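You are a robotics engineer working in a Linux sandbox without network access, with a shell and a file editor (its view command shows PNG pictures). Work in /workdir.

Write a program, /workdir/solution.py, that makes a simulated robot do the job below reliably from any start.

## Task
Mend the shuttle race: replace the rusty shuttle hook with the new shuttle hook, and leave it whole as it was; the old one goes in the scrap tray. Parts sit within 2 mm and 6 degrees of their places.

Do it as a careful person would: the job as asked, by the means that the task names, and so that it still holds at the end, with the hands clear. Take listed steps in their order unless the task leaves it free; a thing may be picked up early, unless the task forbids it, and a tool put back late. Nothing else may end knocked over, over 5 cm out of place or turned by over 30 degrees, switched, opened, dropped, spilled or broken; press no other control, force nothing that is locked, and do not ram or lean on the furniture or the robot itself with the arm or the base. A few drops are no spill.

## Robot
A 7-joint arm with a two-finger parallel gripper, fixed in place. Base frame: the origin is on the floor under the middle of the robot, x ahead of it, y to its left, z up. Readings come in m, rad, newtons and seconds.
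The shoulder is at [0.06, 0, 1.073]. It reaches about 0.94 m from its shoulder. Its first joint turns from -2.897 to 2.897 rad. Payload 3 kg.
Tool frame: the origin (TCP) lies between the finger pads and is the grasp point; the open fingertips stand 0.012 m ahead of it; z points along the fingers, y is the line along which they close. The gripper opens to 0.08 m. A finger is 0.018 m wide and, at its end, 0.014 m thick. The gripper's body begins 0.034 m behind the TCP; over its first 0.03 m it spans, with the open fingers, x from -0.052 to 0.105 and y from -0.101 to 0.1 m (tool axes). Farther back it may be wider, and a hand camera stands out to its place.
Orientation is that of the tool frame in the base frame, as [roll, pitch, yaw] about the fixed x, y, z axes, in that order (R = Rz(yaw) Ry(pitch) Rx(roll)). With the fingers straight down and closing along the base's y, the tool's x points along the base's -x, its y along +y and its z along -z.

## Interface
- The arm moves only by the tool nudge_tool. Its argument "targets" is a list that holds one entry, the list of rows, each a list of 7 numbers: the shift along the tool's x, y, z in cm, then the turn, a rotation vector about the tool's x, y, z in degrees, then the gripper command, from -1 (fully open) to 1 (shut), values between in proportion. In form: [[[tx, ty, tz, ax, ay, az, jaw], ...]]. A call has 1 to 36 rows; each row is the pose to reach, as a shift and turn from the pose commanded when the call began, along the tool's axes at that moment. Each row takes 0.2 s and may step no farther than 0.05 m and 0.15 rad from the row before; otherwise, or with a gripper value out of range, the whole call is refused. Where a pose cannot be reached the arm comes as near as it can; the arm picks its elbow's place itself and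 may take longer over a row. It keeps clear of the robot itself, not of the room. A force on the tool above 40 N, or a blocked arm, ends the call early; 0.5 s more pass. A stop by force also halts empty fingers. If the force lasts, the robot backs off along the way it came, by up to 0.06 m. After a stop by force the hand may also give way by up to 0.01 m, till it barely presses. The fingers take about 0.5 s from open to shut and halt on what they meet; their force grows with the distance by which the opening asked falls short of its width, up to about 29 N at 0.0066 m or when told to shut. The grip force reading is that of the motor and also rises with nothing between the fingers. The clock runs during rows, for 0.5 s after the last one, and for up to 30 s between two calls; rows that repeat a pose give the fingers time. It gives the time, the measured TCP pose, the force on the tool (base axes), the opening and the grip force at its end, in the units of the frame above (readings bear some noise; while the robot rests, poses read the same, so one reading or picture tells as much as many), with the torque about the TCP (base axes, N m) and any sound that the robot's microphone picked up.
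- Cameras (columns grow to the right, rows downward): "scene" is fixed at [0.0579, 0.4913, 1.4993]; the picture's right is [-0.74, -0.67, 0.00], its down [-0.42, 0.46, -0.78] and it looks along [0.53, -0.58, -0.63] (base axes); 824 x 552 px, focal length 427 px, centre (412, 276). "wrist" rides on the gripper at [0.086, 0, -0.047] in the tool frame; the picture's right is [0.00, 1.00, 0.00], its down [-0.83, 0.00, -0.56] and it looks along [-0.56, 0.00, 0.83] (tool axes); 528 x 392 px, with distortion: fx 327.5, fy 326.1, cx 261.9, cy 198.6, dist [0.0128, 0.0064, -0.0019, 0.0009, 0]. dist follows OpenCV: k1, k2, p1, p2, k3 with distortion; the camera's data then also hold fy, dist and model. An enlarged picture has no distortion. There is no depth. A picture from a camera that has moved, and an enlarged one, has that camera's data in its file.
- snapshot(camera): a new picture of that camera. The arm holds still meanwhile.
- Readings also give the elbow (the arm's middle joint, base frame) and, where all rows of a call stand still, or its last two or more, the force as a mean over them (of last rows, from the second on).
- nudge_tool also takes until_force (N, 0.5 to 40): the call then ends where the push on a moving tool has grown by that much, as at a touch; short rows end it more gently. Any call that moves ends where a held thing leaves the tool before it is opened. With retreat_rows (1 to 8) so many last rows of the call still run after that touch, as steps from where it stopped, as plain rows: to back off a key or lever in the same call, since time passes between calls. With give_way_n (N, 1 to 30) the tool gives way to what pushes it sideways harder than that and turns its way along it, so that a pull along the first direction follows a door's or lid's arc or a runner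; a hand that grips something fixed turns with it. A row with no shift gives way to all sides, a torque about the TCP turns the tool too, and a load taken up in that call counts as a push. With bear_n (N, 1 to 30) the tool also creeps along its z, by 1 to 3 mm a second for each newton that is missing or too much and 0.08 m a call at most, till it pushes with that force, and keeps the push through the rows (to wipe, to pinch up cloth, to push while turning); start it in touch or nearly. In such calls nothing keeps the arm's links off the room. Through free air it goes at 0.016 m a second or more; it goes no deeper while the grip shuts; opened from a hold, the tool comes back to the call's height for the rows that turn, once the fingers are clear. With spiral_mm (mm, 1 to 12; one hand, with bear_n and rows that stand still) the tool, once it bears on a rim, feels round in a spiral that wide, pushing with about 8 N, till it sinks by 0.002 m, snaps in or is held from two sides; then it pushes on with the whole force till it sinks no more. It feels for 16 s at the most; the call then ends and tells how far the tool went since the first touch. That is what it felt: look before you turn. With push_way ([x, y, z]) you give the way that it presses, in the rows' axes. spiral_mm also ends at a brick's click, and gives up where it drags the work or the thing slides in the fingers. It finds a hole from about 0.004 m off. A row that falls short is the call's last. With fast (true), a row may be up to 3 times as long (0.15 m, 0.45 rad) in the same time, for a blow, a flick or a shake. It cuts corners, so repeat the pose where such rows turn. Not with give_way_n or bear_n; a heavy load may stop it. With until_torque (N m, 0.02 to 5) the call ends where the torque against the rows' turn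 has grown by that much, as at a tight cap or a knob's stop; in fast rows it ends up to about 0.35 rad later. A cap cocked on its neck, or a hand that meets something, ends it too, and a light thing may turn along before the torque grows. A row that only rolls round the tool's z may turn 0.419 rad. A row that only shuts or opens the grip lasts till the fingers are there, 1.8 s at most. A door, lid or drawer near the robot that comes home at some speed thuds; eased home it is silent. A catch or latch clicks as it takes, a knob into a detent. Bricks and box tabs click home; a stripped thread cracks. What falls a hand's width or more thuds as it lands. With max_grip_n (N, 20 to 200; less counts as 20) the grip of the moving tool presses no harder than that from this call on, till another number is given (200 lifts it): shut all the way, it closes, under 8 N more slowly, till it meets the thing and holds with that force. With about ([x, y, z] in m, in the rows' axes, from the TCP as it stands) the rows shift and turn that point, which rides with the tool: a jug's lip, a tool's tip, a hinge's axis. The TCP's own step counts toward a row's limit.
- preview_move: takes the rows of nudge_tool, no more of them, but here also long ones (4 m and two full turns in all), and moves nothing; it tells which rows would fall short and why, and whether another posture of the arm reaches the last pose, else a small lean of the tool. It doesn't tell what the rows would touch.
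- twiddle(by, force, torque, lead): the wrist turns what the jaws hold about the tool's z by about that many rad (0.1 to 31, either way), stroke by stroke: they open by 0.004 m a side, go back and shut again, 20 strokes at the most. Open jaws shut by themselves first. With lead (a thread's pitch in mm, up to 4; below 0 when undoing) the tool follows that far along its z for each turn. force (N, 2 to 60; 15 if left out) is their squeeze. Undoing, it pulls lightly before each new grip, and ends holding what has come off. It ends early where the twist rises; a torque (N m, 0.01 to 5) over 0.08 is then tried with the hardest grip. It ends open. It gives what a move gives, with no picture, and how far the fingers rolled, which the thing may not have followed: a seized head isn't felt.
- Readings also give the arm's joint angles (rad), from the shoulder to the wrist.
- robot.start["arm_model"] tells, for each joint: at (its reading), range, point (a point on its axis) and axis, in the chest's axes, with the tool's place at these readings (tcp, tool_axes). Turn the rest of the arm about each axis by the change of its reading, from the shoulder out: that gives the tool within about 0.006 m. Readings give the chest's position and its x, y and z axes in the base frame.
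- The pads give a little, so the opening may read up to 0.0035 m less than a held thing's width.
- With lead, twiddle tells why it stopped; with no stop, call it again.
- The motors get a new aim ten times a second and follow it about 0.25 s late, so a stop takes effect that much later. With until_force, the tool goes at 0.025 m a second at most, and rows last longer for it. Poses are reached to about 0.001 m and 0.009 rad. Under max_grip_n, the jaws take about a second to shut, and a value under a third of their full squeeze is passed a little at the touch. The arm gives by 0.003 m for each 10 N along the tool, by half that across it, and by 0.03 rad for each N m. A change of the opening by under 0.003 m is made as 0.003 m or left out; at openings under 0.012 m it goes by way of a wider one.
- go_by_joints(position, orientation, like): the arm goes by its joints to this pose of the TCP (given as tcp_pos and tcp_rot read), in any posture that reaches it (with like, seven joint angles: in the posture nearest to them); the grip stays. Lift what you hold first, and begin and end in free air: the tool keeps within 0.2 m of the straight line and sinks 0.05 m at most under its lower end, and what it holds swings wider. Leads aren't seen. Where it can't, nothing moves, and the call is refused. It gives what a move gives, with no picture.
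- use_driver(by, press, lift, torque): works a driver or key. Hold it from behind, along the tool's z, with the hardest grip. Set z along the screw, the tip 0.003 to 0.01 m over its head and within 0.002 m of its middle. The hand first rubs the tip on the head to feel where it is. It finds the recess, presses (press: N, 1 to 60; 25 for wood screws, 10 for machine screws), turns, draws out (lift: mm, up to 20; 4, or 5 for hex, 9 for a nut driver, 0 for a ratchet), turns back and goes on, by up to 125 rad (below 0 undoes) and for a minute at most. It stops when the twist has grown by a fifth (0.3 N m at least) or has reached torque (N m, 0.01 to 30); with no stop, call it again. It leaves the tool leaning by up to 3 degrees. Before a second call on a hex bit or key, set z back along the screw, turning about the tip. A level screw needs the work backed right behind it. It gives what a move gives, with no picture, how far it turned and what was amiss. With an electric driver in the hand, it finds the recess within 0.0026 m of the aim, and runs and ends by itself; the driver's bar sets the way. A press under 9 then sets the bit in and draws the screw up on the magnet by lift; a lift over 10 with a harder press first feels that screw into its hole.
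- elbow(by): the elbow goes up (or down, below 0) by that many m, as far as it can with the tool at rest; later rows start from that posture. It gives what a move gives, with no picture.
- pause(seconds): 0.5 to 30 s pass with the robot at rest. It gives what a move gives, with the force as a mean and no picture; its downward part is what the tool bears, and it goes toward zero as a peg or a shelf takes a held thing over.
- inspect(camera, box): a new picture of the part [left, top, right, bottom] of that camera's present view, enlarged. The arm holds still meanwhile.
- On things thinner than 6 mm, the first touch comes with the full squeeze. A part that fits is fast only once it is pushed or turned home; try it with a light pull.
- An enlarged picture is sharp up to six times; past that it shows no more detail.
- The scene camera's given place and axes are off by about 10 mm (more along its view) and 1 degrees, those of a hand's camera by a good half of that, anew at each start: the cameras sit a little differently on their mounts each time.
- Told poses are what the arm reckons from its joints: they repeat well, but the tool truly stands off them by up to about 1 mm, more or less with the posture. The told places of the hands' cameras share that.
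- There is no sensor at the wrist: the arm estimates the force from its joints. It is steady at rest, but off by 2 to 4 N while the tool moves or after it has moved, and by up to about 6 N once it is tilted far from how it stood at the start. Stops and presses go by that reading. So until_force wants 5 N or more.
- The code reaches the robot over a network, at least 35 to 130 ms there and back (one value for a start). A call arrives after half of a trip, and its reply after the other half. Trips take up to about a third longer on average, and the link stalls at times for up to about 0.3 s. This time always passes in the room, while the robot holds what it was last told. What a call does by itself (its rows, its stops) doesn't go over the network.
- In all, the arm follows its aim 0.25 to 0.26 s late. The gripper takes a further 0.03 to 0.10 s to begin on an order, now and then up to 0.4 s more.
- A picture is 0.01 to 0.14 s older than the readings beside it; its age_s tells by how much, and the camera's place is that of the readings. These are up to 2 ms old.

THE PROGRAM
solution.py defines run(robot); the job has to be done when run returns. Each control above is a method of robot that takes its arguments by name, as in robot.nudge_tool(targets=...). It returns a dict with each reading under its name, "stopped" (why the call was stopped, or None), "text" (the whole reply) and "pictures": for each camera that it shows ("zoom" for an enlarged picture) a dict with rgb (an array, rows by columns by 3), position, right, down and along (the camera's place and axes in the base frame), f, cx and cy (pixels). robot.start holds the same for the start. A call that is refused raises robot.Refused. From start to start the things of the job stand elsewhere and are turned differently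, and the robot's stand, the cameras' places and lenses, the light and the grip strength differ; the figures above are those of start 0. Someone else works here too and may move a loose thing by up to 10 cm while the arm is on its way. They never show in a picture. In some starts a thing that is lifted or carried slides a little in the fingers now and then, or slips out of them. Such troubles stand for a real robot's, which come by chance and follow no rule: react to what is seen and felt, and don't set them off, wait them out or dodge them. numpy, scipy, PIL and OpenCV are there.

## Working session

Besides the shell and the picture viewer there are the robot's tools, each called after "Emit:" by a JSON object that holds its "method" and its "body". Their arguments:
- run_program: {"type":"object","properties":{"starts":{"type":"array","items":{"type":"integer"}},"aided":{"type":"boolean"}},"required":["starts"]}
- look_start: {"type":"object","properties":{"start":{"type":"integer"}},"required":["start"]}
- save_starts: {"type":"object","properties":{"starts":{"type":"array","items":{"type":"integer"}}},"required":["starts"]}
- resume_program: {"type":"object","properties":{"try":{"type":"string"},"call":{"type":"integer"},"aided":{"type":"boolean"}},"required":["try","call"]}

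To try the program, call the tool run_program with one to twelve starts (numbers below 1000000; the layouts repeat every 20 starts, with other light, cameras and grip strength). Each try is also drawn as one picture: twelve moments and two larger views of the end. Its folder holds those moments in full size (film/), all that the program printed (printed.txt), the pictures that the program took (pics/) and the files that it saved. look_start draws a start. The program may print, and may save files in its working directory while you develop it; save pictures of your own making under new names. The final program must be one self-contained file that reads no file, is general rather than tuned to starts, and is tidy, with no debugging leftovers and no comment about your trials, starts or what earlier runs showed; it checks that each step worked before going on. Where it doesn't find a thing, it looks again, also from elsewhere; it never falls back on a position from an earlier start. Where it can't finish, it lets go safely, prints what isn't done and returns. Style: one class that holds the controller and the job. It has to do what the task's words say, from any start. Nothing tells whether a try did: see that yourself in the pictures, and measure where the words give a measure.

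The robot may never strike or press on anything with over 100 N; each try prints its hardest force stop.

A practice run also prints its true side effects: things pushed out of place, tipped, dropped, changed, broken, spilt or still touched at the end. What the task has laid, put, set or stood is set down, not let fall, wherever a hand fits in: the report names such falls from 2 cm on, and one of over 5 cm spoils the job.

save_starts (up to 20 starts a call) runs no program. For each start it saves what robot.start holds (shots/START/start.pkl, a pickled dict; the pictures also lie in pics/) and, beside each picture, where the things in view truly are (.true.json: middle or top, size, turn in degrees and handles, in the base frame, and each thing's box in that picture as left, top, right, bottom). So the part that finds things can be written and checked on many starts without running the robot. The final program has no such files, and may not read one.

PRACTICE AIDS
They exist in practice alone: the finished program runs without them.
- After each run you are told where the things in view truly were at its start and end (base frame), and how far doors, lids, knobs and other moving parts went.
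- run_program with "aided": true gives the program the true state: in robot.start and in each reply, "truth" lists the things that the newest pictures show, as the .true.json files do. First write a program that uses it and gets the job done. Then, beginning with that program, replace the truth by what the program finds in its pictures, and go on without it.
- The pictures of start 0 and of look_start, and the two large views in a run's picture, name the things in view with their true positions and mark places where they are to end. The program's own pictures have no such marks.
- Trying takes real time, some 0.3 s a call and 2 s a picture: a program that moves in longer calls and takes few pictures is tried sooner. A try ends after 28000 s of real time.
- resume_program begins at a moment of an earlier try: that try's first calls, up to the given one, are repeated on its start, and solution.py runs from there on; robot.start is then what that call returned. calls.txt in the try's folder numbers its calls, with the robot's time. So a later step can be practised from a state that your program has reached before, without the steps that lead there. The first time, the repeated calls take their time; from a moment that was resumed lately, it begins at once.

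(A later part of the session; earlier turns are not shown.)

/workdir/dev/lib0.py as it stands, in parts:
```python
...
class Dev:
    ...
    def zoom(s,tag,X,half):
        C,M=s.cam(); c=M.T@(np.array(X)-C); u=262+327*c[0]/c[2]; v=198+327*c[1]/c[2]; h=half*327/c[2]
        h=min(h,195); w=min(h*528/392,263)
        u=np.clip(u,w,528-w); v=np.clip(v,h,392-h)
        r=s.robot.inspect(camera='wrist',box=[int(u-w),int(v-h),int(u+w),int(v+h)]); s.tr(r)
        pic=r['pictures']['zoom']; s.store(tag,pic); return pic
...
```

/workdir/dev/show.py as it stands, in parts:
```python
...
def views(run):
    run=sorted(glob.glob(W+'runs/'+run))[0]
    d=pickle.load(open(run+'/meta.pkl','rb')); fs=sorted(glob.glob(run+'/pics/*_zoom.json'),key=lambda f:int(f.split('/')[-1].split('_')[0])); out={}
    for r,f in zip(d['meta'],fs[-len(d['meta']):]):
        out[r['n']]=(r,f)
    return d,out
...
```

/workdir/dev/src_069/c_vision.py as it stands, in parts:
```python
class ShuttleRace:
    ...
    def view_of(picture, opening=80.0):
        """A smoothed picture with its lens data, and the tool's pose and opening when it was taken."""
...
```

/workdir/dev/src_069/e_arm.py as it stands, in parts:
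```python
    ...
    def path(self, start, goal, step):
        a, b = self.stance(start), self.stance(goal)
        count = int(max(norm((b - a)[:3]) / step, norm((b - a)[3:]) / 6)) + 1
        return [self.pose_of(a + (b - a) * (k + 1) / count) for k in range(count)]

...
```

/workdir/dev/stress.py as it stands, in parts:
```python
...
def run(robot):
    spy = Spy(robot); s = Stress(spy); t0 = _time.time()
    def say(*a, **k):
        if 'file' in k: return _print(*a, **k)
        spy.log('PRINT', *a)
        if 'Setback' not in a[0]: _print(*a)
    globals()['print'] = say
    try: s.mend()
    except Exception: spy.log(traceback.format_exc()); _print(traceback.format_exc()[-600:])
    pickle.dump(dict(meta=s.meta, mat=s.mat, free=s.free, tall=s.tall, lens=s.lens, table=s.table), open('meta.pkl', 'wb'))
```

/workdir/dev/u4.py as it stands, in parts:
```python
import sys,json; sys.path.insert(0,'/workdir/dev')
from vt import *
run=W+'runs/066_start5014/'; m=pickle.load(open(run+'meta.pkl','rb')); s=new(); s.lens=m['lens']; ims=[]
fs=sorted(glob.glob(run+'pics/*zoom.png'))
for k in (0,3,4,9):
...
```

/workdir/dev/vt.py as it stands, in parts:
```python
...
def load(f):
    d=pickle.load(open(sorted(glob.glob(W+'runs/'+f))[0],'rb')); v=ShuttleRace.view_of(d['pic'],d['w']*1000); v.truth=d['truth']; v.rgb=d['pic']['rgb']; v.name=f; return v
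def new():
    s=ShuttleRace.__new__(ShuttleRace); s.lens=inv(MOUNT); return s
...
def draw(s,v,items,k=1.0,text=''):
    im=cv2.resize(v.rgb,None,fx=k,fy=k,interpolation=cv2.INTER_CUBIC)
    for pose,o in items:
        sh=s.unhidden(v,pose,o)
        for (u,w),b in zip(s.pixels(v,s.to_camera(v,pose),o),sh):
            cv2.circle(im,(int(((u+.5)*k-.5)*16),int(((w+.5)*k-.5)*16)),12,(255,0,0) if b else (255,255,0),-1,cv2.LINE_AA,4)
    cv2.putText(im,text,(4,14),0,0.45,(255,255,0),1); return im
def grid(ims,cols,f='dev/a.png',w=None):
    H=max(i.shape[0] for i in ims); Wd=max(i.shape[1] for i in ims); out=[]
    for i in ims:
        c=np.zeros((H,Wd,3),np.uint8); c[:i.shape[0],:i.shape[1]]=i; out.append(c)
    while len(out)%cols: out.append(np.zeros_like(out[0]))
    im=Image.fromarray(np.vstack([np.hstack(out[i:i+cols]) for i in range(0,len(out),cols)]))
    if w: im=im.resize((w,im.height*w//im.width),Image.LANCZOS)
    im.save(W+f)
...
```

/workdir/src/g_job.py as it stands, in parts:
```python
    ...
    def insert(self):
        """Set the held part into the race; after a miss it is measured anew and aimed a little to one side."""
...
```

```bash
cd /workdir; grep -n -E "^(27[3-9]|28[0-9]|29[0-9]) " runs/072_start405/log.txt | grep -v nudge | cut -c1-190 | head -50; echo; grep -E "^ ?(5[5-9]|6[0-2]) " runs/072_start406/log.txt | grep -v nudge | cut -c1-190 | head -30; ls runs/072_start405/pics | sed -n 1,200p | tr '\n' ' ' | cut -c1-1500
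```

```text
492:273 376.8   look [182.6 717.4 853.4 y-12.6 t0.4]
493:273 376.8 PRINT DROP bobbin 0.14 rel [-92.1 -71.8 62.4 y-0.9 t0.1] TRUE [212.0 701.0 773.0 y-64.0 t90]
494:273 376.8 PRINT Setback: dropped.
495:273 376.8 RECOVER bobbin
498:276 381.9   look [183.8 702.3 1083.1 y-94.7 t0.1]
499:276 381.9  spot 276 block 240 [105.6 803.7 771.5 y95.8 t0.0] m 0.62 rel [3.8 -3.2 -0.1 y-0.4 t0.0] TRUE [105.0 801.0 777.0 y96.0 t0]
501:278 384.5   look [38.1 561.0 1083.8 y-94.7 t0.2]
502:278 384.5  spot 278 block 240 [105.1 803.5 771.5 y95.8 t0.0] m 0.66 rel [3.6 -2.7 -0.2 y-0.4 t0.0] TRUE [105.0 801.0 777.0 y96.0 t0]
503:278 384.5  spot 276 tray 240 [120.3 714.6 771.5 y6.2 t0.0] m 0.00  TRUE [101.0 567.0 777.0 y-170.0 t0]
504:278 384.5  spot 278 tray 240 [102.1 567.5 771.5 y9.7 t0.0] m 0.69  TRUE [101.0 567.0 777.0 y-170.0 t0]
505:278 384.5  spot 276 bobbin 240 [304.7 923.3 771.5 y95.3 t0.0] m 0.49  TRUE [212.0 701.0 773.0 y-64.0 t90]
506:278 384.5  spot 276 bobbin 40 [102.1 567.5 775.5 y95.3 t0.0] m 0.00  TRUE [212.0 701.0 773.0 y-64.0 t90]
507:278 384.5  spot 276 bobbin 55 [110.7 765.4 795.5 y95.3 t0.0] m 0.59  TRUE [212.0 701.0 773.0 y-64.0 t90]
508:278 384.5  spot 276 bobbin 10 [109.7 797.3 809.5 y95.3 t0.0] m 0.52 rel [-6.7 -3.9 38.0 y-0.5 t0.0] TRUE [212.0 701.0 773.0 y-64.0 t90]
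509:278 384.5  spot 276 bobbin 15 [111.9 789.6 822.5 y95.3 t0.0] m 0.55 rel [-14.5 -5.4 51.0 y-0.5 t0.0] TRUE [212.0 701.0 773.0 y-64.0 t90]
510:278 384.5  spot 278 bobbin 240 [110.0 781.3 771.5 y95.3 t0.0] m 0.57  TRUE [212.0 701.0 773.0 y-64.0 t90]
511:278 384.5  spot 278 bobbin 40 [130.8 604.6 775.5 y95.3 t0.0] m 0.42  TRUE [212.0 701.0 773.0 y-64.0 t90]
512:278 384.5  spot 278 bobbin 55 [104.3 760.6 795.5 y95.3 t0.0] m 0.53  TRUE [212.0 701.0 773.0 y-64.0 t90]
513:278 384.5  spot 278 bobbin 10 [104.8 803.1 809.5 y95.3 t0.0] m 0.49 rel [-0.3 0.4 38.0 y-0.5 t0.0] TRUE [212.0 701.0 773.0 y-64.0 t90]
514:278 384.5  spot 278 bobbin 15 [111.6 797.2 822.5 y95.3 t0.0] m 0.54 rel [-6.9 -5.8 51.0 y-0.5 t0.0] TRUE [212.0 701.0 773.0 y-64.0 t90]
516:280 388.1   look [61.8 708.7 1082.4 y-95.1 t0.2]
517:280 388.1  spot 280 bobbin 240 [177.8 738.5 771.5 y95.3 t0.0] m 0.61  TRUE [212.0 701.0 773.0 y-64.0 t90]
518:280 388.1  spot 280 bobbin 40 [102.1 567.5 775.5 y95.3 t0.0] m 0.00  TRUE [212.0 701.0 773.0 y-64.0 t90]
519:280 388.1  spot 280 bobbin 55 [107.2 764.7 795.5 y95.3 t0.0] m 0.56  TRUE [212.0 701.0 773.0 y-64.0 t90]
520:280 388.1  spot 280 bobbin 10 [108.3 805.5 809.5 y95.3 t0.0] m 0.53 rel [1.7 -3.4 38.0 y-0.5 t0.0] TRUE [212.0 701.0 773.0 y-64.0 t90]
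521:280 388.1  spot 280 bobbin 15 [102.7 790.5 822.5 y95.3 t0.0] m 0.53 rel [-12.7 3.7 51.0 y-0.5 t0.0] TRUE [212.0 701.0 773.0 y-64.0 t90]
523:282 391.9   look [181.2 712.4 891.5 y-9.9 t0.3]
524:282 391.9  tipped 282 bobbin 70 [188.1 728.6 799.3 y-169.5 t1.0] m 0.64 TRUE [212.0 701.0 773.0 y-64.0 t90]
526:284 396.2   look [179.6 551.4 1083.2 y-95.1 t0.4]
527:284 396.2  spot 284 bobbin 240 [257.9 745.8 771.5 y95.3 t0.0] m 0.52  TRUE [212.0 701.0 773.0 y-64.0 t90]
528:284 396.2  spot 284 bobbin 40 [129.6 604.0 775.5 y95.3 t0.0] m 0.40  TRUE [212.0 701.0 773.0 y-64.0 t90]
529:284 396.2  spot 284 bobbin 55 [109.0 761.1 795.5 y95.3 t0.0] m 0.47  TRUE [212.0 701.0 773.0 y-64.0 t90]
530:284 396.2  spot 284 bobbin 10 [106.1 804.2 809.5 y95.3 t0.0] m 0.58 rel [0.5 -1.1 38.0 y-0.5 t0.0] TRUE [212.0 701.0 773.0 y-64.0 t90]
531:284 396.2  spot 284 bobbin 15 [109.6 789.6 822.5 y95.3 t0.0] m 0.55 rel [-14.3 -3.0 51.0 y-0.5 t0.0] TRUE [212.0 701.0 773.0 y-64.0 t90]
534:287 403.7   look [184.7 711.4 891.9 y80.1 t0.1]
535:287 403.7  tipped 287 bobbin 70 [178.4 742.1 799.6 y-169.4 t1.0] m 0.62 TRUE [212.0 701.0 773.0 y-64.0 t90]
538:290 411.6   look [115.3 622.1 1083.2 y-95.0 t0.3]
539:290 411.6  spot 290 bobbin 240 [176.9 739.7 771.5 y95.3 t0.0] m 0.64  TRUE [212.0 701.0 773.0 y-64.0 t90]
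540:290 411.6  spot 290 bobbin 40 [130.0 603.9 775.5 y95.3 t0.0] m 0.38  TRUE [212.0 701.0 773.0 y-64.0 t90]
541:290 411.6  spot 290 bobbin 55 [108.1 762.5 795.5 y95.3 t0.0] m 0.54  TRUE [212.0 701.0 773.0 y-64.0 t90]
542:290 411.6  spot 290 bobbin 10 [107.1 794.6 809.5 y95.3 t0.0] m 0.59 rel [-9.0 -1.1 38.0 y-0.5 t0.0] TRUE [212.0 701.0 773.0 y-64.0 t90]
543:290 411.6  spot 290 bobbin 15 [111.3 790.3 822.5 y95.3 t0.0] m 0.58 rel [-13.7 -4.8 51.0 y-0.5 t0.0] TRUE [212.0 701.0 773.0 y-64.0 t90]
545:292 415.8   look [186.4 712.4 891.2 y170.0 t0.2]
546:292 415.8  tipped 292 bobbin 70 [169.1 732.1 792.9 y-169.5 t1.4] m 0.68 TRUE [212.0 701.0 773.0 y-64.0 t90]
549:295 424.9   look [174.6 737.6 856.2 y23.1 t0.3]
550:295 424.9  spot 295 bobbin 20 [170.9 733.0 771.5 y95.3 t0.0] m 0.24  TRUE [212.0 701.0 773.0 y-64.0 t90]
551:295 424.9  tipped 295 bobbin 20 [180.4 736.5 786.3 y-169.4 t0.3] m 0.61 TRUE [212.0 701.0 773.0 y-64.0 t90]
553:297 429.4   look [181.9 740.6 856.8 y-61.6 t0.4]
554:297 429.4  spot 297 bobbin 20 [178.9 729.7 786.2 y-169.4 t0.3] m 0.56  TRUE [212.0 701.0 773.0 y-64.0 t90]
555:297 429.4  tipped 297 bobbin 20 [182.7 723.9 794.9 y21.0 t0.8] m 0.59 TRUE [212.0 701.0 773.0 y-64.0 t90]

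 55  69.6   look [10.4 767.3 858.7 y-8.0 t0.3]
 55  69.6 PRINT DROP bobbin 0.04 rel [0.7 -3.5 61.6 y0.0 t0.1] TRUE [14.0 769.0 815.0 y100.0 t57]
 55  69.6 PRINT Setback: dropped.
 55  69.6 RECOVER bobbin
 58  74.8   look [80.6 702.4 1089.8 y-86.6 t0.2]
 58  74.8  spot 58 block 240 [6.1 766.7 777.6 y100.4 t0.0] m 0.78 rel [0.6 0.6 0.1 y0.0 t0.0] TRUE [6.0 767.0 777.0 y100.0 t0]
 60  77.4   look [-41.2 545.0 1089.7 y-87.0 t0.2]
 60  77.4  spot 60 block 240 [6.3 767.0 777.5 y100.1 t0.0] m 0.81 rel [0.9 0.4 -0.0 y-0.3 t0.0] TRUE [6.0 767.0 777.0 y100.0 t0]
 60  77.4  spot 58 tray 240 [19.6 706.6 777.5 y-57.4 t0.0] m 0.00  TRUE [-6.0 612.0 777.0 y123.0 t0]
 60  77.4  spot 60 tray 240 [-4.1 610.4 777.5 y-56.7 t0.0] m 0.81  TRUE [-6.0 612.0 777.0 y123.0 t0]
 60  77.4  spot 58 bobbin 240 [196.0 917.5 777.5 y100.3 t0.0] m 0.56  TRUE [14.0 769.0 815.0 y100.0 t57]
 60  77.4  spot 58 bobbin 40 [-2.3 651.3 781.5 y100.3 t0.0] m 0.34  TRUE [14.0 769.0 815.0 y100.0 t57]
 60  77.4  spot 58 bobbin 55 [14.3 729.1 801.5 y100.3 t0.0] m 0.56  TRUE [14.0 769.0 815.0 y100.0 t57]
 60  77.4  spot 58 bobbin 10 [14.7 769.2 815.5 y100.3 t0.0] m 0.64 rel [0.7 -8.7 38.0 y0.3 t0.0] TRUE [14.0 769.0 815.0 y100.0 t57]
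 60  77.4  spot 58 bobbin 15 [17.3 762.9 828.5 y100.3 t0.0] m 0.66 rel [-6.0 -10.1 51.0 y0.3 t0.0] TRUE [14.0 769.0 815.0 y100.0 t57]
 60  77.4  spot 60 bobbin 240 [80.7 699.5 777.5 y100.3 t0.0] m 0.48  TRUE [14.0 769.0 815.0 y100.0 t57]
 60  77.4  spot 60 bobbin 40 [2.6 654.3 781.5 y100.3 t0.0] m 0.47  TRUE [14.0 769.0 815.0 y100.0 t57]
 60  77.4  spot 60 bobbin 55 [11.4 725.2 801.5 y100.3 t0.0] m 0.57  TRUE [14.0 769.0 815.0 y100.0 t57]
 60  77.4  spot 60 bobbin 10 [11.2 758.6 815.5 y100.3 t0.0] m 0.59 rel [-9.2 -3.3 38.0 y0.3 t0.0] TRUE [14.0 769.0 815.0 y100.0 t57]
 60  77.4  spot 60 bobbin 15 [4.1 765.6 828.4 y100.3 t0.0] m 0.62 rel [-1.0 2.4 51.0 y0.3 t0.0] TRUE [14.0 769.0 815.0 y100.0 t57]
 62  81.8   look [17.0 762.7 891.9 y-79.5 t0.1]
 62  81.8  spot 62 block 20 [6.6 765.5 777.8 y100.3 t0.0] m 0.76 rel [-1.5 -0.0 0.3 y0.3 t0.0] TRUE [6.0 767.0 777.0 y100.0 t0]
 62  81.8  spot 62 bobbin 20 [10.8 747.0 828.5 y100.3 t0.0] m 0.31 rel [-18.9 -0.8 50.7 y-0.0 t0.0] TRUE [14.0 769.0 815.0 y100.0 t57]
 62  81.8  tipped 62 bobbin 20 [-13.3 792.7 817.0 y-148.1 t62.7] m 0.46 TRUE [14.0 769.0 815.0 y100.0 t57]
 62  81.8 PRINT Setback: the bobbin is not where it was.
 62  81.8 RECOVER bobbin
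000_scene.json 000_scene.png 000_wrist.json 000_wrist.png 005_zoom.json 005_zoom.png 008_zoom.json 008_zoom.png 010_zoom.json 010_zoom.png 012_zoom.json 012_zoom.png 015_zoom.json 015_zoom.png 017_zoom.json 017_zoom.png 020_zoom.json 020_zoom.png 022_zoom.json 022_zoom.png 024_zoom.json 024_zoom.png 027_zoom.json 027_zoom.png 030_zoom.json 030_zoom.png 036_zoom.json 036_zoom.png 040_zoom.json 040_zoom.png 049_zoom.json 049_zoom.png 052_zoom.json 052_zoom.png 058_zoom.json 058_zoom.png 067_zoom.json 067_zoom.png 071_zoom.json 071_zoom.png 074_zoom.json 074_zoom.png 076_zoom.json 076_zoom.png 082_zoom.json 082_zoom.png 088_zoom.json 088_zoom.png 097_zoom.json 097_zoom.png 100_zoom.json 100_zoom.png 102_zoom.json 102_zoom.png 108_zoom.json 108_zoom.png 117_zoom.json 117_zoom.png 121_zoom.json 121_zoom.png 123_zoom.json 123_zoom.png 125_zoom.json 125_zoom.png 128_zoom.json 128_zoom.png 130_zoom.json 130_zoom.png 133_zoom.json 133_zoom.png 138_zoom.json 138_zoom.png 145_zoom.json 145_zoom.png 153_zoom.json 153_zoom.png 157_zoom.json 157_zoom.png 159_zoom.json 159_zoom.png 165_zoom.json 165_zoom.png 172_zoom.json 172_zoom.png 175_zoom.json 175_zoom.png 177_zoom.json 177_zoom.png 180_zoom.json 180_zoom.png 185_zoom.json 185_zoom.png 190_zoom.json 190_zoom.png 191_zoom.json 191_zoom.png 198_zoom.json 198_zoom.png 200_zoom.json 200_zoom.png 205_zoom.json 205_zoom.png 213_zoom.json 213_zoom.png 217_zoom.json 217_zoom.png 219_zoom.json 219_zoom.png 221_zoom.json 221_zoom.png 227_zoom.js
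```

```bash
cd /workdir; grep -E "CAL" runs/072_start40*/log.txt | cut -c1-200; grep -v nudge runs/072_start405/log.txt | sed -n 1,75p | cut -c1-170
```

```text
runs/072_start400/log.txt: 15  13.2  CAL [-5.44 -2.23 -5.83] [ 0.38 -0.4   0.07] f 0.00 [709.1 439.2 774.0 y73.8 t0.0] TRUE [713.0 443.0 777.0 y74.0 t0]
runs/072_start400/log.txt: 23  26.5  CAL [-5.07 -2.49 -5.37] [ 0.02 -0.24  0.08] f 0.09 [715.2 440.7 776.0 y73.5 t0.1] TRUE [713.0 443.0 777.0 y74.0 t0]
runs/072_start401/log.txt: 15  13.8  CAL [-6.16 -3.49  0.93] [ 0.44  0.24 -0.18] f -0.00 [94.5 779.2 776.2 y58.9 t0.0] TRUE [93.0 782.0 777.0 y59.0 t0]
runs/072_start401/log.txt: 23  24.3  CAL [-5.94 -3.65  1.28] [ 0.17  0.34 -0.19] f 0.01 [94.8 781.4 776.7 y58.9 t0.1] TRUE [93.0 782.0 777.0 y59.0 t0]
runs/072_start402/log.txt: 15  14.1  CAL [ 1.84 -2.56 -8.25] [ 0.53 -0.08  0.86] f 0.01 [22.4 696.6 775.8 y99.4 t0.0] TRUE [23.0 701.0 777.0 y99.0 t0]
runs/072_start402/log.txt: 23  26.2  CAL [ 2.38 -2.62 -7.59] [ 0.02 -0.08  0.78] f 0.08 [23.1 700.1 776.5 y99.6 t0.1] TRUE [23.0 701.0 777.0 y99.0 t0]
runs/072_start403/log.txt: 15  13.9  CAL [2.29 0.16 6.48] [ 0.29 -0.27  0.19] f -0.00 [184.4 729.2 777.1 y56.3 t0.0] TRUE [186.0 732.0 777.0 y56.0 t0]
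runs/072_start403/log.txt: 23  24.9  CAL [2.47 0.02 6.81] [ 0.06 -0.19  0.17] f 0.01 [185.7 730.7 777.7 y56.6 t0.1] TRUE [186.0 732.0 777.0 y56.0 t0]
runs/072_start404/log.txt: 15  13.9  CAL [-0.68 -3.3   8.66] [ 0.39 -0.43  0.2 ] f 0.01 [164.1 786.8 778.4 y111.4 t0.0] TRUE [165.0 789.0 777.0 y112.0 t0]
runs/072_start404/log.txt: 23  27.2  CAL [-0.63 -3.47  8.72] [ 0.33 -0.36  0.1 ] f 0.07 [165.0 788.8 777.6 y111.5 t0.0] TRUE [165.0 789.0 777.0 y112.0 t0]
runs/072_start405/log.txt: 15  13.9  CAL [  4.41  -1.98 -14.49] [ 0.62 -0.16 -0.48] f -0.00 [105.6 801.8 773.1 y95.9 t0.0] TRUE [105.0 801.0 777.0 y96.0 t0]
runs/072_start405/log.txt: 23  28.9  CAL [  4.47  -2.12 -14.41] [ 0.56 -0.09 -0.5 ] f 0.03 [102.0 801.7 771.5 y95.9 t0.0] TRUE [105.0 801.0 777.0 y96.0 t0]
runs/072_start406/log.txt: 15  14.2  CAL [-3.74 12.05  8.1 ] [ 0.44  0.5  -0.11] f 0.01 [6.5 766.8 778.9 y100.0 t0.0] TRUE [6.0 767.0 777.0 y100.0 t0]
runs/072_start406/log.txt: 23  26.4  CAL [-3.84 11.82  8.04] [ 0.51  0.6  -0.22] f 0.04 [6.9 766.8 777.5 y100.3 t0.1] TRUE [6.0 767.0 777.0 y100.0 t0]
runs/072_start407/log.txt: 15  13.8  CAL [7.83 1.1  0.12] [0.43 0.16 0.49] f -0.00 [190.3 775.2 777.5 y85.8 t0.0] TRUE [192.0 776.0 777.0 y86.0 t0]
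runs/072_start407/log.txt: 23  25.9  CAL [7.88 1.06 0.14] [0.4  0.15 0.42] f 0.04 [191.0 775.8 777.2 y85.9 t0.0] TRUE [192.0 776.0 777.0 y86.0 t0]
  4   6.2   look [113.9 623.4 1086.9 y-94.7 t0.3]
  7   8.6   look [113.7 621.8 1087.9 y-95.2 t0.5]
  9   9.7   look [139.9 577.6 1092.2 y-95.1 t0.3]
 11  10.8   look [80.3 581.3 1091.2 y-94.7 t0.3]
 13  12.2   look [118.9 669.2 1091.6 y-95.2 t0.3]
 15  13.9   look [106.0 530.0 1092.2 y-94.7 t0.1]
 15  13.9  spot 7 race ring 220 [104.7 801.1 814.0 y0.0 t0.0] m 0.75  TRUE [105.0 801.0 811.0 y96.0 t0]
 15  13.9  spot 7 bobbin case 10 [105.1 800.2 818.0 y93.9 t0.0] m 0.83  TRUE [104.2 801.3 815.0 y96.0 t0]
 15  13.9  spot 7 block 10 [104.7 801.5 780.0 y95.6 t0.0] m 0.70  TRUE [105.0 801.0 777.0 y96.0 t0]
 15  13.9  spot 7 race ring 220 [105.1 814.1 799.1 y0.0 t0.0] m 0.55  TRUE [105.0 801.0 811.0 y96.0 t0]
 15  13.9  spot 7 bobbin case 10 [105.0 812.4 803.1 y92.9 t0.0] m 0.75  TRUE [104.2 801.3 815.0 y96.0 t0]
 15  13.9  spot 7 block 10 [105.7 812.3 765.2 y94.5 t0.0] m 0.54  TRUE [105.0 801.0 777.0 y96.0 t0]
 15  13.9  spot 7 race ring 220 [104.0 789.0 828.9 y-0.0 t0.0] m 0.60  TRUE [105.0 801.0 811.0 y96.0 t0]
 15  13.9  spot 7 bobbin case 10 [105.1 787.4 832.9 y93.7 t0.0] m 0.85  TRUE [104.2 801.3 815.0 y96.0 t0]
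 15  13.9  spot 7 block 10 [104.1 789.6 794.8 y96.9 t0.0] m 0.49  TRUE [105.0 801.0 777.0 y96.0 t0]
 15  13.9  spot 7 block 10 [104.7 801.5 780.0 y95.7 t0.0] m 0.70 rel [0.0 0.0 -0.0 y0.0 t0.0] TRUE [105.0 801.0 777.0 y96.0 t0]
 15  13.9  spot 9 block 10 [105.4 801.2 780.0 y95.7 t0.0] m 0.68 rel [-0.3 -0.7 -0.0 y0.1 t0.0] TRUE [105.0 801.0 777.0 y96.0 t0]
 15  13.9  spot 11 block 10 [104.3 800.5 780.0 y95.6 t0.0] m 0.67 rel [-0.9 0.5 -0.0 y-0.1 t0.0] TRUE [105.0 801.0 777.0 y96.0 t0]
 15  13.9  spot 13 block 10 [104.8 802.2 779.9 y95.6 t0.0] m 0.69 rel [0.7 -0.1 -0.1 y-0.1 t0.0] TRUE [105.0 801.0 777.0 y96.0 t0]
 15  13.9  CAL [  4.41  -1.98 -14.49] [ 0.62 -0.16 -0.48] f -0.00 [105.6 801.8 773.1 y95.9 t0.0] TRUE [105.0 801.0 777.0 y96.0 t0]
 17  22.1   look [96.5 709.0 985.8 y-6.3 t0.3]
 19  23.8   look [103.4 757.4 875.7 y-5.9 t0.1]
 21  26.9   look [127.7 799.5 851.8 y-6.2 t0.2]
 23  28.9   look [105.5 801.4 876.2 y-6.2 t0.2]
 23  28.9  spot 23 block 20 [97.0 804.2 765.1 y96.0 t0.0] m 0.36 rel [3.3 8.3 -8.0 y0.1 t0.0] TRUE [105.0 801.0 777.0 y96.0 t0]
 23  28.9  spot 23 block 20 [99.5 803.0 767.8 y95.9 t0.0] m 0.41 rel [1.9 5.9 -5.3 y0.1 t0.0] TRUE [105.0 801.0 777.0 y96.0 t0]
 23  28.9  spot 23 block 20 [101.4 802.0 770.6 y95.9 t0.1] m 0.66 rel [0.6 4.2 -2.5 y0.0 t0.1] TRUE [105.0 801.0 777.0 y96.0 t0]
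 23  28.9  spot 23 block 20 [101.9 802.0 771.5 y95.9 t0.0] m 0.77 rel [0.6 3.6 -1.6 y0.0 t0.0] TRUE [105.0 801.0 777.0 y96.0 t0]
 23  28.9  spot 23 block 20 [102.1 802.0 771.7 y95.9 t0.1] m 0.76 rel [0.6 3.5 -1.4 y0.1 t0.1] TRUE [105.0 801.0 777.0 y96.0 t0]
 23  28.9  spot 23 block 20 [104.4 800.8 774.9 y96.0 t0.0] m 0.37 rel [-0.9 1.3 1.8 y0.1 t0.0] TRUE [105.0 801.0 777.0 y96.0 t0]
 23  28.9  spot 23 block 20 [106.7 800.1 776.9 y96.0 t0.0] m 0.31 rel [-1.8 -0.9 3.8 y0.1 t0.0] TRUE [105.0 801.0 777.0 y96.0 t0]
 23  28.9  spot 23 block 20 [107.8 799.1 779.1 y96.0 t0.0] m 0.29 rel [-2.9 -1.9 6.0 y0.1 t0.0] TRUE [105.0 801.0 777.0 y96.0 t0]
 23  28.9  spot 23 block 20 [111.2 798.9 781.1 y99.0 t0.0] m 0.24 rel [-3.5 -5.3 8.0 y3.1 t0.0] TRUE [105.0 801.0 777.0 y96.0 t0]
 23  28.9  spot 17 block 10 [102.3 801.8 771.6 y95.9 t0.1] m 0.74 rel [-0.2 -0.4 0.1 y-0.0 t0.0] TRUE [105.0 801.0 777.0 y96.0 t0]
 23  28.9  spot 19 block 10 [102.2 801.7 771.4 y95.9 t0.0] m 0.77 rel [-0.4 -0.2 -0.1 y0.0 t0.0] TRUE [105.0 801.0 777.0 y96.0 t0]
 23  28.9  spot 21 block 10 [102.1 801.7 771.6 y95.9 t0.0] m 0.75 rel [-0.3 -0.1 0.1 y-0.0 t0.0] TRUE [105.0 801.0 777.0 y96.0 t0]
 23  28.9  spot 23 block 10 [101.9 802.0 771.5 y95.9 t0.1] m 0.77 rel [0.0 -0.0 0.0 y-0.0 t0.0] TRUE [105.0 801.0 777.0 y96.0 t0]
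 23  28.9  CAL [  4.47  -2.12 -14.41] [ 0.56 -0.09 -0.5 ] f 0.03 [102.0 801.7 771.5 y95.9 t0.0] TRUE [105.0 801.0 777.0 y96.0 t0]
 23  28.9  spot 7 tray 240 [102.0 570.2 771.5 y9.9 t0.0] m 0.93  TRUE [101.0 567.0 777.0 y-170.0 t0]
 23  28.9  spot 9 tray 240 [102.2 567.5 771.5 y9.7 t0.0] m 0.78  TRUE [101.0 567.0 777.0 y-170.0 t0]
 23  28.9  spot 7 new hook 240 [69.0 669.9 771.5 y60.7 t0.0] m 0.86  TRUE [67.7 668.0 777.0 y61.0 t0]
 23  28.9  spot 7 new hook 40 [103.6 570.4 775.5 y-2.2 t0.0] m 0.00  TRUE [67.7 668.0 777.0 y61.0 t0]
 23  28.9  spot 7 new hook 55 [105.0 825.4 795.5 y-168.6 t0.0] m 0.51  TRUE [67.7 668.0 777.0 y61.0 t0]
 23  28.9  spot 7 new hook 10 [101.9 803.9 807.5 y-45.6 t0.0] m 0.59 rel [2.2 -0.2 36.0 y-141.5 t0.0] TRUE [67.7 668.0 777.0 y61.0 t0]
 23  28.9  spot 7 new hook 15 [105.1 810.5 812.5 y-145.2 t0.0] m 0.52 rel [8.4 -4.0 41.0 y118.8 t0.0] TRUE [67.7 668.0 777.0 y61.0 t0]
 23  28.9  spot 9 new hook 240 [68.9 670.2 771.5 y59.5 t0.0] m 0.85  TRUE [67.7 668.0 777.0 y61.0 t0]
 23  28.9  spot 9 new hook 40 [100.8 569.0 775.5 y-0.3 t0.0] m 0.00  TRUE [67.7 668.0 777.0 y61.0 t0]
 23  28.9  spot 9 new hook 55 [101.4 826.9 795.5 y-16.7 t0.0] m 0.58  TRUE [67.7 668.0 777.0 y61.0 t0]
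 23  28.9  spot 9 new hook 10 [100.6 805.2 807.5 y-48.5 t0.0] m 0.63 rel [3.6 1.0 36.0 y-144.4 t0.0] TRUE [67.7 668.0 777.0 y61.0 t0]
 23  28.9  spot 9 new hook 15 [101.2 800.6 812.4 y-46.8 t0.0] m 0.63 rel [-1.0 0.9 41.0 y-142.7 t0.0] TRUE [67.7 668.0 777.0 y61.0 t0]
 23  28.9 BRING bobbin case mat
 25  35.5   look [101.6 801.9 873.2 y-6.2 t0.3]
 25  35.5  spot 25 block 20 [102.0 802.0 771.4 y96.0 t0.0] m 0.75 rel [0.2 -0.0 -0.0 y0.0 t0.0] TRUE [105.0 801.0 777.0 y96.0 t0]
 25  35.5  spot 25 bobbin case 20 [101.9 802.0 809.3 y95.9 t0.0] m 0.76 rel [0.0 0.1 37.8 y-0.1 t0.0] TRUE [104.2 801.3 815.0 y96.0 t0]
 25  35.5 PICK bobbin case [101.9 801.9 828.3 y-6.1 t0.0] turn -12 room 15.0 reach 3.6
 30  42.0   look [100.4 801.1 827.9 y-5.9 t0.1]
 30  42.0  hold 30  bobbin case grip [ 1.42 -0.04 18.69] change [-0.04 -0.04  0.04] [0.   0.02 0.65] m 0.74 [101.8 801.1 809.2 y95.2 t0.0] TRUE [104.2 800.3 815.0 y96.0 t
 34  46.8   look [170.9 733.1 852.3 y-5.4 t0.3]
 34  46.8  hold 34  bobbin case grip [ 1.43 -0.02 18.63] change [ 0.01  0.01 -0.07] [ 0.   -0.01 -0.39] m 0.84 [172.3 733.0 833.6 y96.2 t0.3] TRUE [175.2 732.3 839.0 y96.
 34  46.8 SET bobbin case [174.0 734.0 771.5 y96.0 t0.0] room 14.3 reach 60.8
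 37  51.3  lower bobbin case True rel [-74.7 -64.0 -37.7 y0.2 t0.2]
 41  55.1   look [172.7 734.8 855.7 y-5.5 t0.3]
 41  55.1  spot 41 bobbin case 20 [172.6 733.9 771.4 y96.2 t0.0] m 0.77  TRUE [175.2 733.3 777.0 y96.0 t0]
 41  55.1 BRING bobbin mat
 43  60.5   look [101.7 801.9 874.4 y-12.3 t0.2]
 43  60.5  spot 43 block 20 [101.9 802.4 771.6 y96.0 t0.1] m 0.83 rel [0.4 0.0 0.1 y-0.0 t0.0] TRUE [105.0 801.0 777.0 y96.0 t0]
 43  60.5  spot 43 bobbin 20 [102.1 801.8 809.9 y96.0 t0.1] m 0.88 rel [-0.6 -0.1 38.3 y-0.0 t0.0] TRUE [105.0 801.0 815.0 y96.0 t0]
 43  60.5 PICK bobbin [102.1 801.7 828.9 y-12.0 t0.1] turn -18 room 15.0 reach 4.0
 48  66.2   look [101.6 801.0 828.6 y-12.3 t0.4]
 48  66.2  hold 48  bobbin grip [ 0.29 -0.14 18.77] change [ 0.09 -0.14  0.06] [ 0.   -0.02 -0.  ] m 0.91 [102.0 800.9 809.8 y96.0 t0.1] TRUE [104.0 800.0 815.0 y96.0 t0]
 56  75.5   look [140.0 761.1 851.8 y-11.8 t0.4]
 56  75.5 PRINT DROP bobbin 0.40 rel [-44.8 -33.9 62.3 y-0.1 t0.1] TRUE [143.0 760.0 801.0 y96.0 t0]
 56  75.5 PRINT Setback: dropped.
 56  75.5 RECOVER bobbin
 59  80.6   look [182.8 701.8 1083.4 y-95.1 t0.4]
```

```bash
cd /workdir; grep -E "^ ?(2[5-9]|3[0-8]) " runs/072_start405/log.txt | cut -c1-170; grep -n -E "^2(3[0-9]|4[0-5]) " runs/072_start405/log.txt | cut -c1-190; grep -h CAL runs/06[09]_*/log.txt | awk 'NR%2==0' | cut -c14-110
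```

```text
 25  35.5   look [101.6 801.9 873.2 y-6.2 t0.3]
 25  35.5  spot 25 block 20 [102.0 802.0 771.4 y96.0 t0.0] m 0.75 rel [0.2 -0.0 -0.0 y0.0 t0.0] TRUE [105.0 801.0 777.0 y96.0 t0]
 25  35.5  spot 25 bobbin case 20 [101.9 802.0 809.3 y95.9 t0.0] m 0.76 rel [0.0 0.1 37.8 y-0.1 t0.0] TRUE [104.2 801.3 815.0 y96.0 t0]
 25  35.5 PICK bobbin case [101.9 801.9 828.3 y-6.1 t0.0] turn -12 room 15.0 reach 3.6
 26  37.9    nudge 2 [0. 0. 0. 0. 0. 0. 0.]  -> [104.6 801.  878.3] F [-0.3, 0.2, 1.7] w 39.8  
 27  38.8    nudge 2 [-0.91  0.45 29.14  0.11 -0.22 -0.19  0.  ]  -> [104.5 801.3 849.5] F [0.0, 1.2, 3.4] w 39.8  
 28  40.4    nudge 5 [-0.65  0.83 16.35 -0.19  0.07  0.21  0.  ] feel -> [103.  800.1 832.8] F [0.1, -0.2, 1.5] w 39.8  
 29  42.0    nudge 2 [0. 0. 0. 0. 0. 0. 1.]  -> [103.2 800.2 832.9] F [-0.5, -0.2, 1.4] w 23.9  pop
 30  42.0   look [100.4 801.1 827.9 y-5.9 t0.1]
 30  42.0  hold 30  bobbin case grip [ 1.42 -0.04 18.69] change [-0.04 -0.04  0.04] [0.   0.02 0.65] m 0.74 [101.8 801.1 809.2 y95.2 t0.0] TRUE [104.2 800.3 815.0 y96.0 t
 31  43.9    nudge 6 [-0.01 -0.01 -8.5   0.    0.    0.    1.  ]  -> [103.5 800.3 841.5] F [-0.8, -1.3, 0.2] w 23.7  
 32  45.1    nudge 3 [ -0.02  -0.02 -15.11   0.     0.     0.     1.  ]  -> [103.3 800.4 856.9] F [0.4, -0.9, -0.2] w 23.7  
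 33  46.8    nudge 5 [77.96 59.9  -0.33 -0.06 -0.06 -0.74  1.  ]  -> [173.7 732.7 857.1] F [-1.1, 0.6, 1.5] w 23.7  
 34  46.8   look [170.9 733.1 852.3 y-5.4 t0.3]
 34  46.8  hold 34  bobbin case grip [ 1.43 -0.02 18.63] change [ 0.01  0.01 -0.07] [ 0.   -0.01 -0.39] m 0.84 [172.3 733.0 833.6 y96.2 t0.3] TRUE [175.2 732.3 839.0 y96.
 34  46.8 SET bobbin case [174.0 734.0 771.5 y96.0 t0.0] room 14.3 reach 60.8
 35  47.9    nudge 2 [ 1.7  -1.2  27.17  0.23  0.14  0.2   1.  ]  -> [177.1 733.3 829.4] F [1.2, 0.1, 0.2] w 23.7  
 36  49.9    nudge 7 [-2.25  0.53 30.42  0.01 -0.11  0.16  1.  ] feel -> [174.9 732.9 799.3] F [0.4, -0.3, 1.1] w 23.7  
 37  51.3    nudge 4 [-0.01  0.01  4.82  0.    0.    0.    1.  ] feel -> [174.1 733.3 795.2] F [1.1, -0.9, 3.3] w 23.7  
 37  51.3  lower bobbin case True rel [-74.7 -64.0 -37.7 y0.2 t0.2]
 38  52.3    nudge 2 [0. 0. 0. 0. 0. 0. 0.]  -> [173.9 733.1 794.6] F [-0.7, -0.1, 1.8] w 39.8  
431:230 324.7   look [101.4 801.4 871.4 y-13.9 t0.2]
432:230 324.7  spot 230 block 20 [102.3 802.0 772.1 y96.0 t0.0] m 0.82 rel [0.1 -0.2 0.5 y-0.0 t0.0] TRUE [105.0 801.0 777.0 y96.0 t0]
433:230 324.7  spot 230 new hook 20 [102.4 802.1 808.1 y96.7 t0.0] m 0.82 rel [0.1 -0.1 36.1 y0.7 t0.0] TRUE [104.2 800.5 813.0 y97.0 t0]
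434:230 324.7 BRING race ring race
435:231 327.9    nudge 9 [119.78 131.19  14.42  -0.22  -0.07 -50.07   0.55]  -> [188.2 643.7 862.5] F [0.8, 0.5, 2.0] w 17.7  
436:232 327.9   look [186.6 641.9 857.5 y36.2 t0.1]
437:232 327.9  spot 232 race ring 20 [181.1 642.5 771.5 y96.1 t0.0] m 0.84  TRUE [183.0 644.0 777.0 y-24.0 t0]
438:232 327.9 PICK race ring [181.1 642.5 785.0 y36.1 t0.0] turn 30 room 15.0 reach 67.2
439:233 329.5    nudge 2 [ 0.    0.    0.    0.    0.    0.   -0.85]  -> [188.4 643.8 862.3] F [1.1, 0.7, 1.6] w 74.3  
440:234 330.9    nudge 4 [-4.91 -1.1  56.17 -0.11 -0.   -0.04 -0.85]  -> [183.9 642.2 805.8] F [-0.4, 0.0, 0.0] w 74.3  
441:235 332.3    nudge 4 [-0.3   0.16 15.67  0.02  0.11 -0.04 -0.85] feel -> [183.9 641.3 790.5] F [1.1, 0.8, 0.6] w 74.3  
442:236 333.9    nudge 2 [0. 0. 0. 0. 0. 0. 1.]  -> [183.9 641.4 790.7] F [0.3, 0.5, 0.5] w 56.8  
443:237 333.9   look [181.7 639.6 785.5 y36.1 t0.2]
444:237 333.9  hold 237  race ring grip [ 1.13 -0.07 13.73] change [-0.17 -0.07 -0.32] [-0.01  0.02  0.  ] m 0.78 [182.6 640.3 771.8 y96.1 t0.0] TRUE [185.0 642.0 777.0 y-25.0 t0]
445:238 335.8    nudge 6 [-0.02  0.01 -8.5   0.    0.    0.    1.  ]  -> [183.9 641.3 798.7] F [0.5, -0.6, 0.4] w 56.8  
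446:239 338.2    nudge 9 [ -0.11   0.03 -53.53   0.     0.     0.     1.  ]  -> [184.1 641.3 852.4] F [0.6, 0.1, 0.9] w 56.8  
447:240 340.6    nudge 9 [  29.44 -176.38   -0.13   -0.03   -0.08    0.11    1.  ]  -> [104.  800.8 851.9] F [-0.5, 1.1, 0.4] w 56.8  
448:241 340.6   look [101.4 799.2 846.7 y36.1 t0.2]
449:241 340.6  hold 241  race ring grip [ 1.08 -0.05 13.76] change [-0.05  0.01  0.04] [-0.01  0.03  0.  ] m 0.75 [102.2 799.8 832.9 y96.2 t0.1] TRUE [104.0 801.0 838.0 y-25.0 t0]
450:241 340.6  spot 241 block 20 [102.6 799.4 771.5 y96.3 t0.0] m 0.80 rel [-2.6 -0.1 -0.6 y0.3 t0.0] TRUE [105.0 801.0 777.0 y96.0 t0]
451:242 342.3    nudge 4 [ 0.14  0.5  17.42  0.12  0.01 -0.17  1.  ] feel -> [104.  801.1 834.8] F [1.7, 0.9, 0.5] w 56.8  
452:243 342.3   look [101.6 799.5 829.2 y36.1 t0.2]
453:243 342.3  hold 243  race ring grip [ 1.15 -0.06 13.74] change [ 0.07 -0.01 -0.02] [-0.01  0.06  0.  ] m 0.75 [102.5 800.2 815.5 y96.1 t0.1] TRUE [105.0 801.0 821.0 y-25.0 t0]
454:244 343.3    nudge 1 [-0.23  0.47  0.    0.    0.    0.    1.  ]  -> [103.9 801.  834.5] F [2.4, 1.0, 0.0] w 56.8  
455:245 343.3   look [101.6 799.4 829.3 y36.1 t0.2]
456:245 343.3  hold 245  race ring grip [ 1.15 -0.05 13.73] change [ 0.    0.01 -0.02] [-0.01  0.    0.  ] m 0.76 [102.5 800.1 815.6 y96.1 t0.1] TRUE [105.0 801.0 821.0 y-25.0 t0]
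L [ 1.35 -2.6  -9.19] [0.15 0.47 0.25] f 0.05 [165.7 788.4 777.3 y111.2 t0.1] 
L [-3.04  5.42 11.71] [-0.34 -0.21  0.16] f 0.01 [104.4 804.1 779.9 y96.1 t0.0] 
L [-5.32 -1.17  2.67] [ 0.1  -0.37  0.66] f 0.01 [6.4 765.3 778.7 y100.2 t0.0] 
L [ 2.6  -0.19 -5.27] [ 0.65  0.45 -0.23] f -0.00 [192.1 774.5 776.7 y85.6 t0.0] 
L [-2.69 -3.85 -8.33] [-0.1   0.14 -0.03] f 0.00 [594.0 452.8 778.1 y41.3 t0.0] 
L [-1.56 -0.29 10.39] [-0.32  0.33  0.56] f -0.01 [178.1 781.0 777.7 y111.4 t0.0] 
L [-1.91  2.95 -8.64] [ 0.35 -0.    0.13] f 0.00 [117.7 772.7 776.9 y128.4 t0.0] 
L [  4.05   1.63 -11.2 ] [0.61 0.21 0.26] f 0.00 [119.0 697.9 776.7 y93.0 t0.0] 
L [-7.2   0.44  2.96] [-0.54 -0.5  -0.58] f 0.00 [199.6 777.5 777.0 y82.1 t0.0] 
L [ 7.27 -1.07 -2.21] [-0.25 -0.16 -0.41] f 0.00 [159.6 788.6 779.7 y116.8 t0.0] 
L [ 2.08 -0.22 -0.23] [ 0.6  -0.21 -0.28] f 0.00 [131.2 746.2 776.6 y75.7 t0.0] 
L [3.96 0.06 5.96] [-0.1  -0.85  0.84] f -0.00 [841.4 -99.5 776.5 y-1.8 t0.0] 
```

```bash
cd /workdir; cat > dev/ol.py <<'E'
import sys,json; sys.path.insert(0,'/workdir/dev')
from vt import *
def state(run,n):
    """controller and view as at call n"""
    run=W+'runs/'+run+'/'; m=pickle.load(open(run+'meta.pkl','rb')); fs=sorted(glob.glob(run+'pics/*zoom.png'))
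    k=[r['n'] for r in m['meta']].index(n); r=m['meta'][k]; f=fs[k]
    j=json.load(open(f[:-4]+'.json')); j['rgb']=np.array(Image.open(f).convert('RGB'))
    s=new(); v=s.view_of(j,r['opening']); v.rgb=j['rgb']; v.truth=r['truth']
    for key in('lens','table','held','grip','at','seated'): setattr(s,key,r[key])
    s.mat,s.free,s.tall=m['mat'],m['free'],m['tall']; s.tool=v.tool; s.opening=r['opening']; s.failed_turns=[]; s.lost=None
    return s,v
def calls(run): return [r['n'] for r in pickle.load(open(W+'runs/'+run+'/meta.pkl','rb'))['meta']]
E
cat > dev/u5.py <<'E'
from ol import *
ims=[]
for run,ns in (('072_start405',(278,282,287,292)),('072_start406',(55,60,62,74)),('072_start404',(115,))):
    for n in ns:
        s,v=state(run,n); ims.append(draw(s,v,[],text='%s %d'%(run,n)))
print([n for n in calls('072_start404') if 115<n<170])
ns=[n for n in calls('072_start404') if 115<n<170]
for n in (ns[3],ns[5],ns[7]):
    s,v=state('072_start404',n); ims.append(draw(s,v,[],text='404 %d'%n))
grid(ims,4,w=1700)
E
cd dev; python3 u5.py
```

```text
[118, 120, 122, 124, 126, 129, 132, 134, 136, 138, 140, 142, 144, 147, 150, 152, 155, 157, 159, 161, 163, 165, 168]
```

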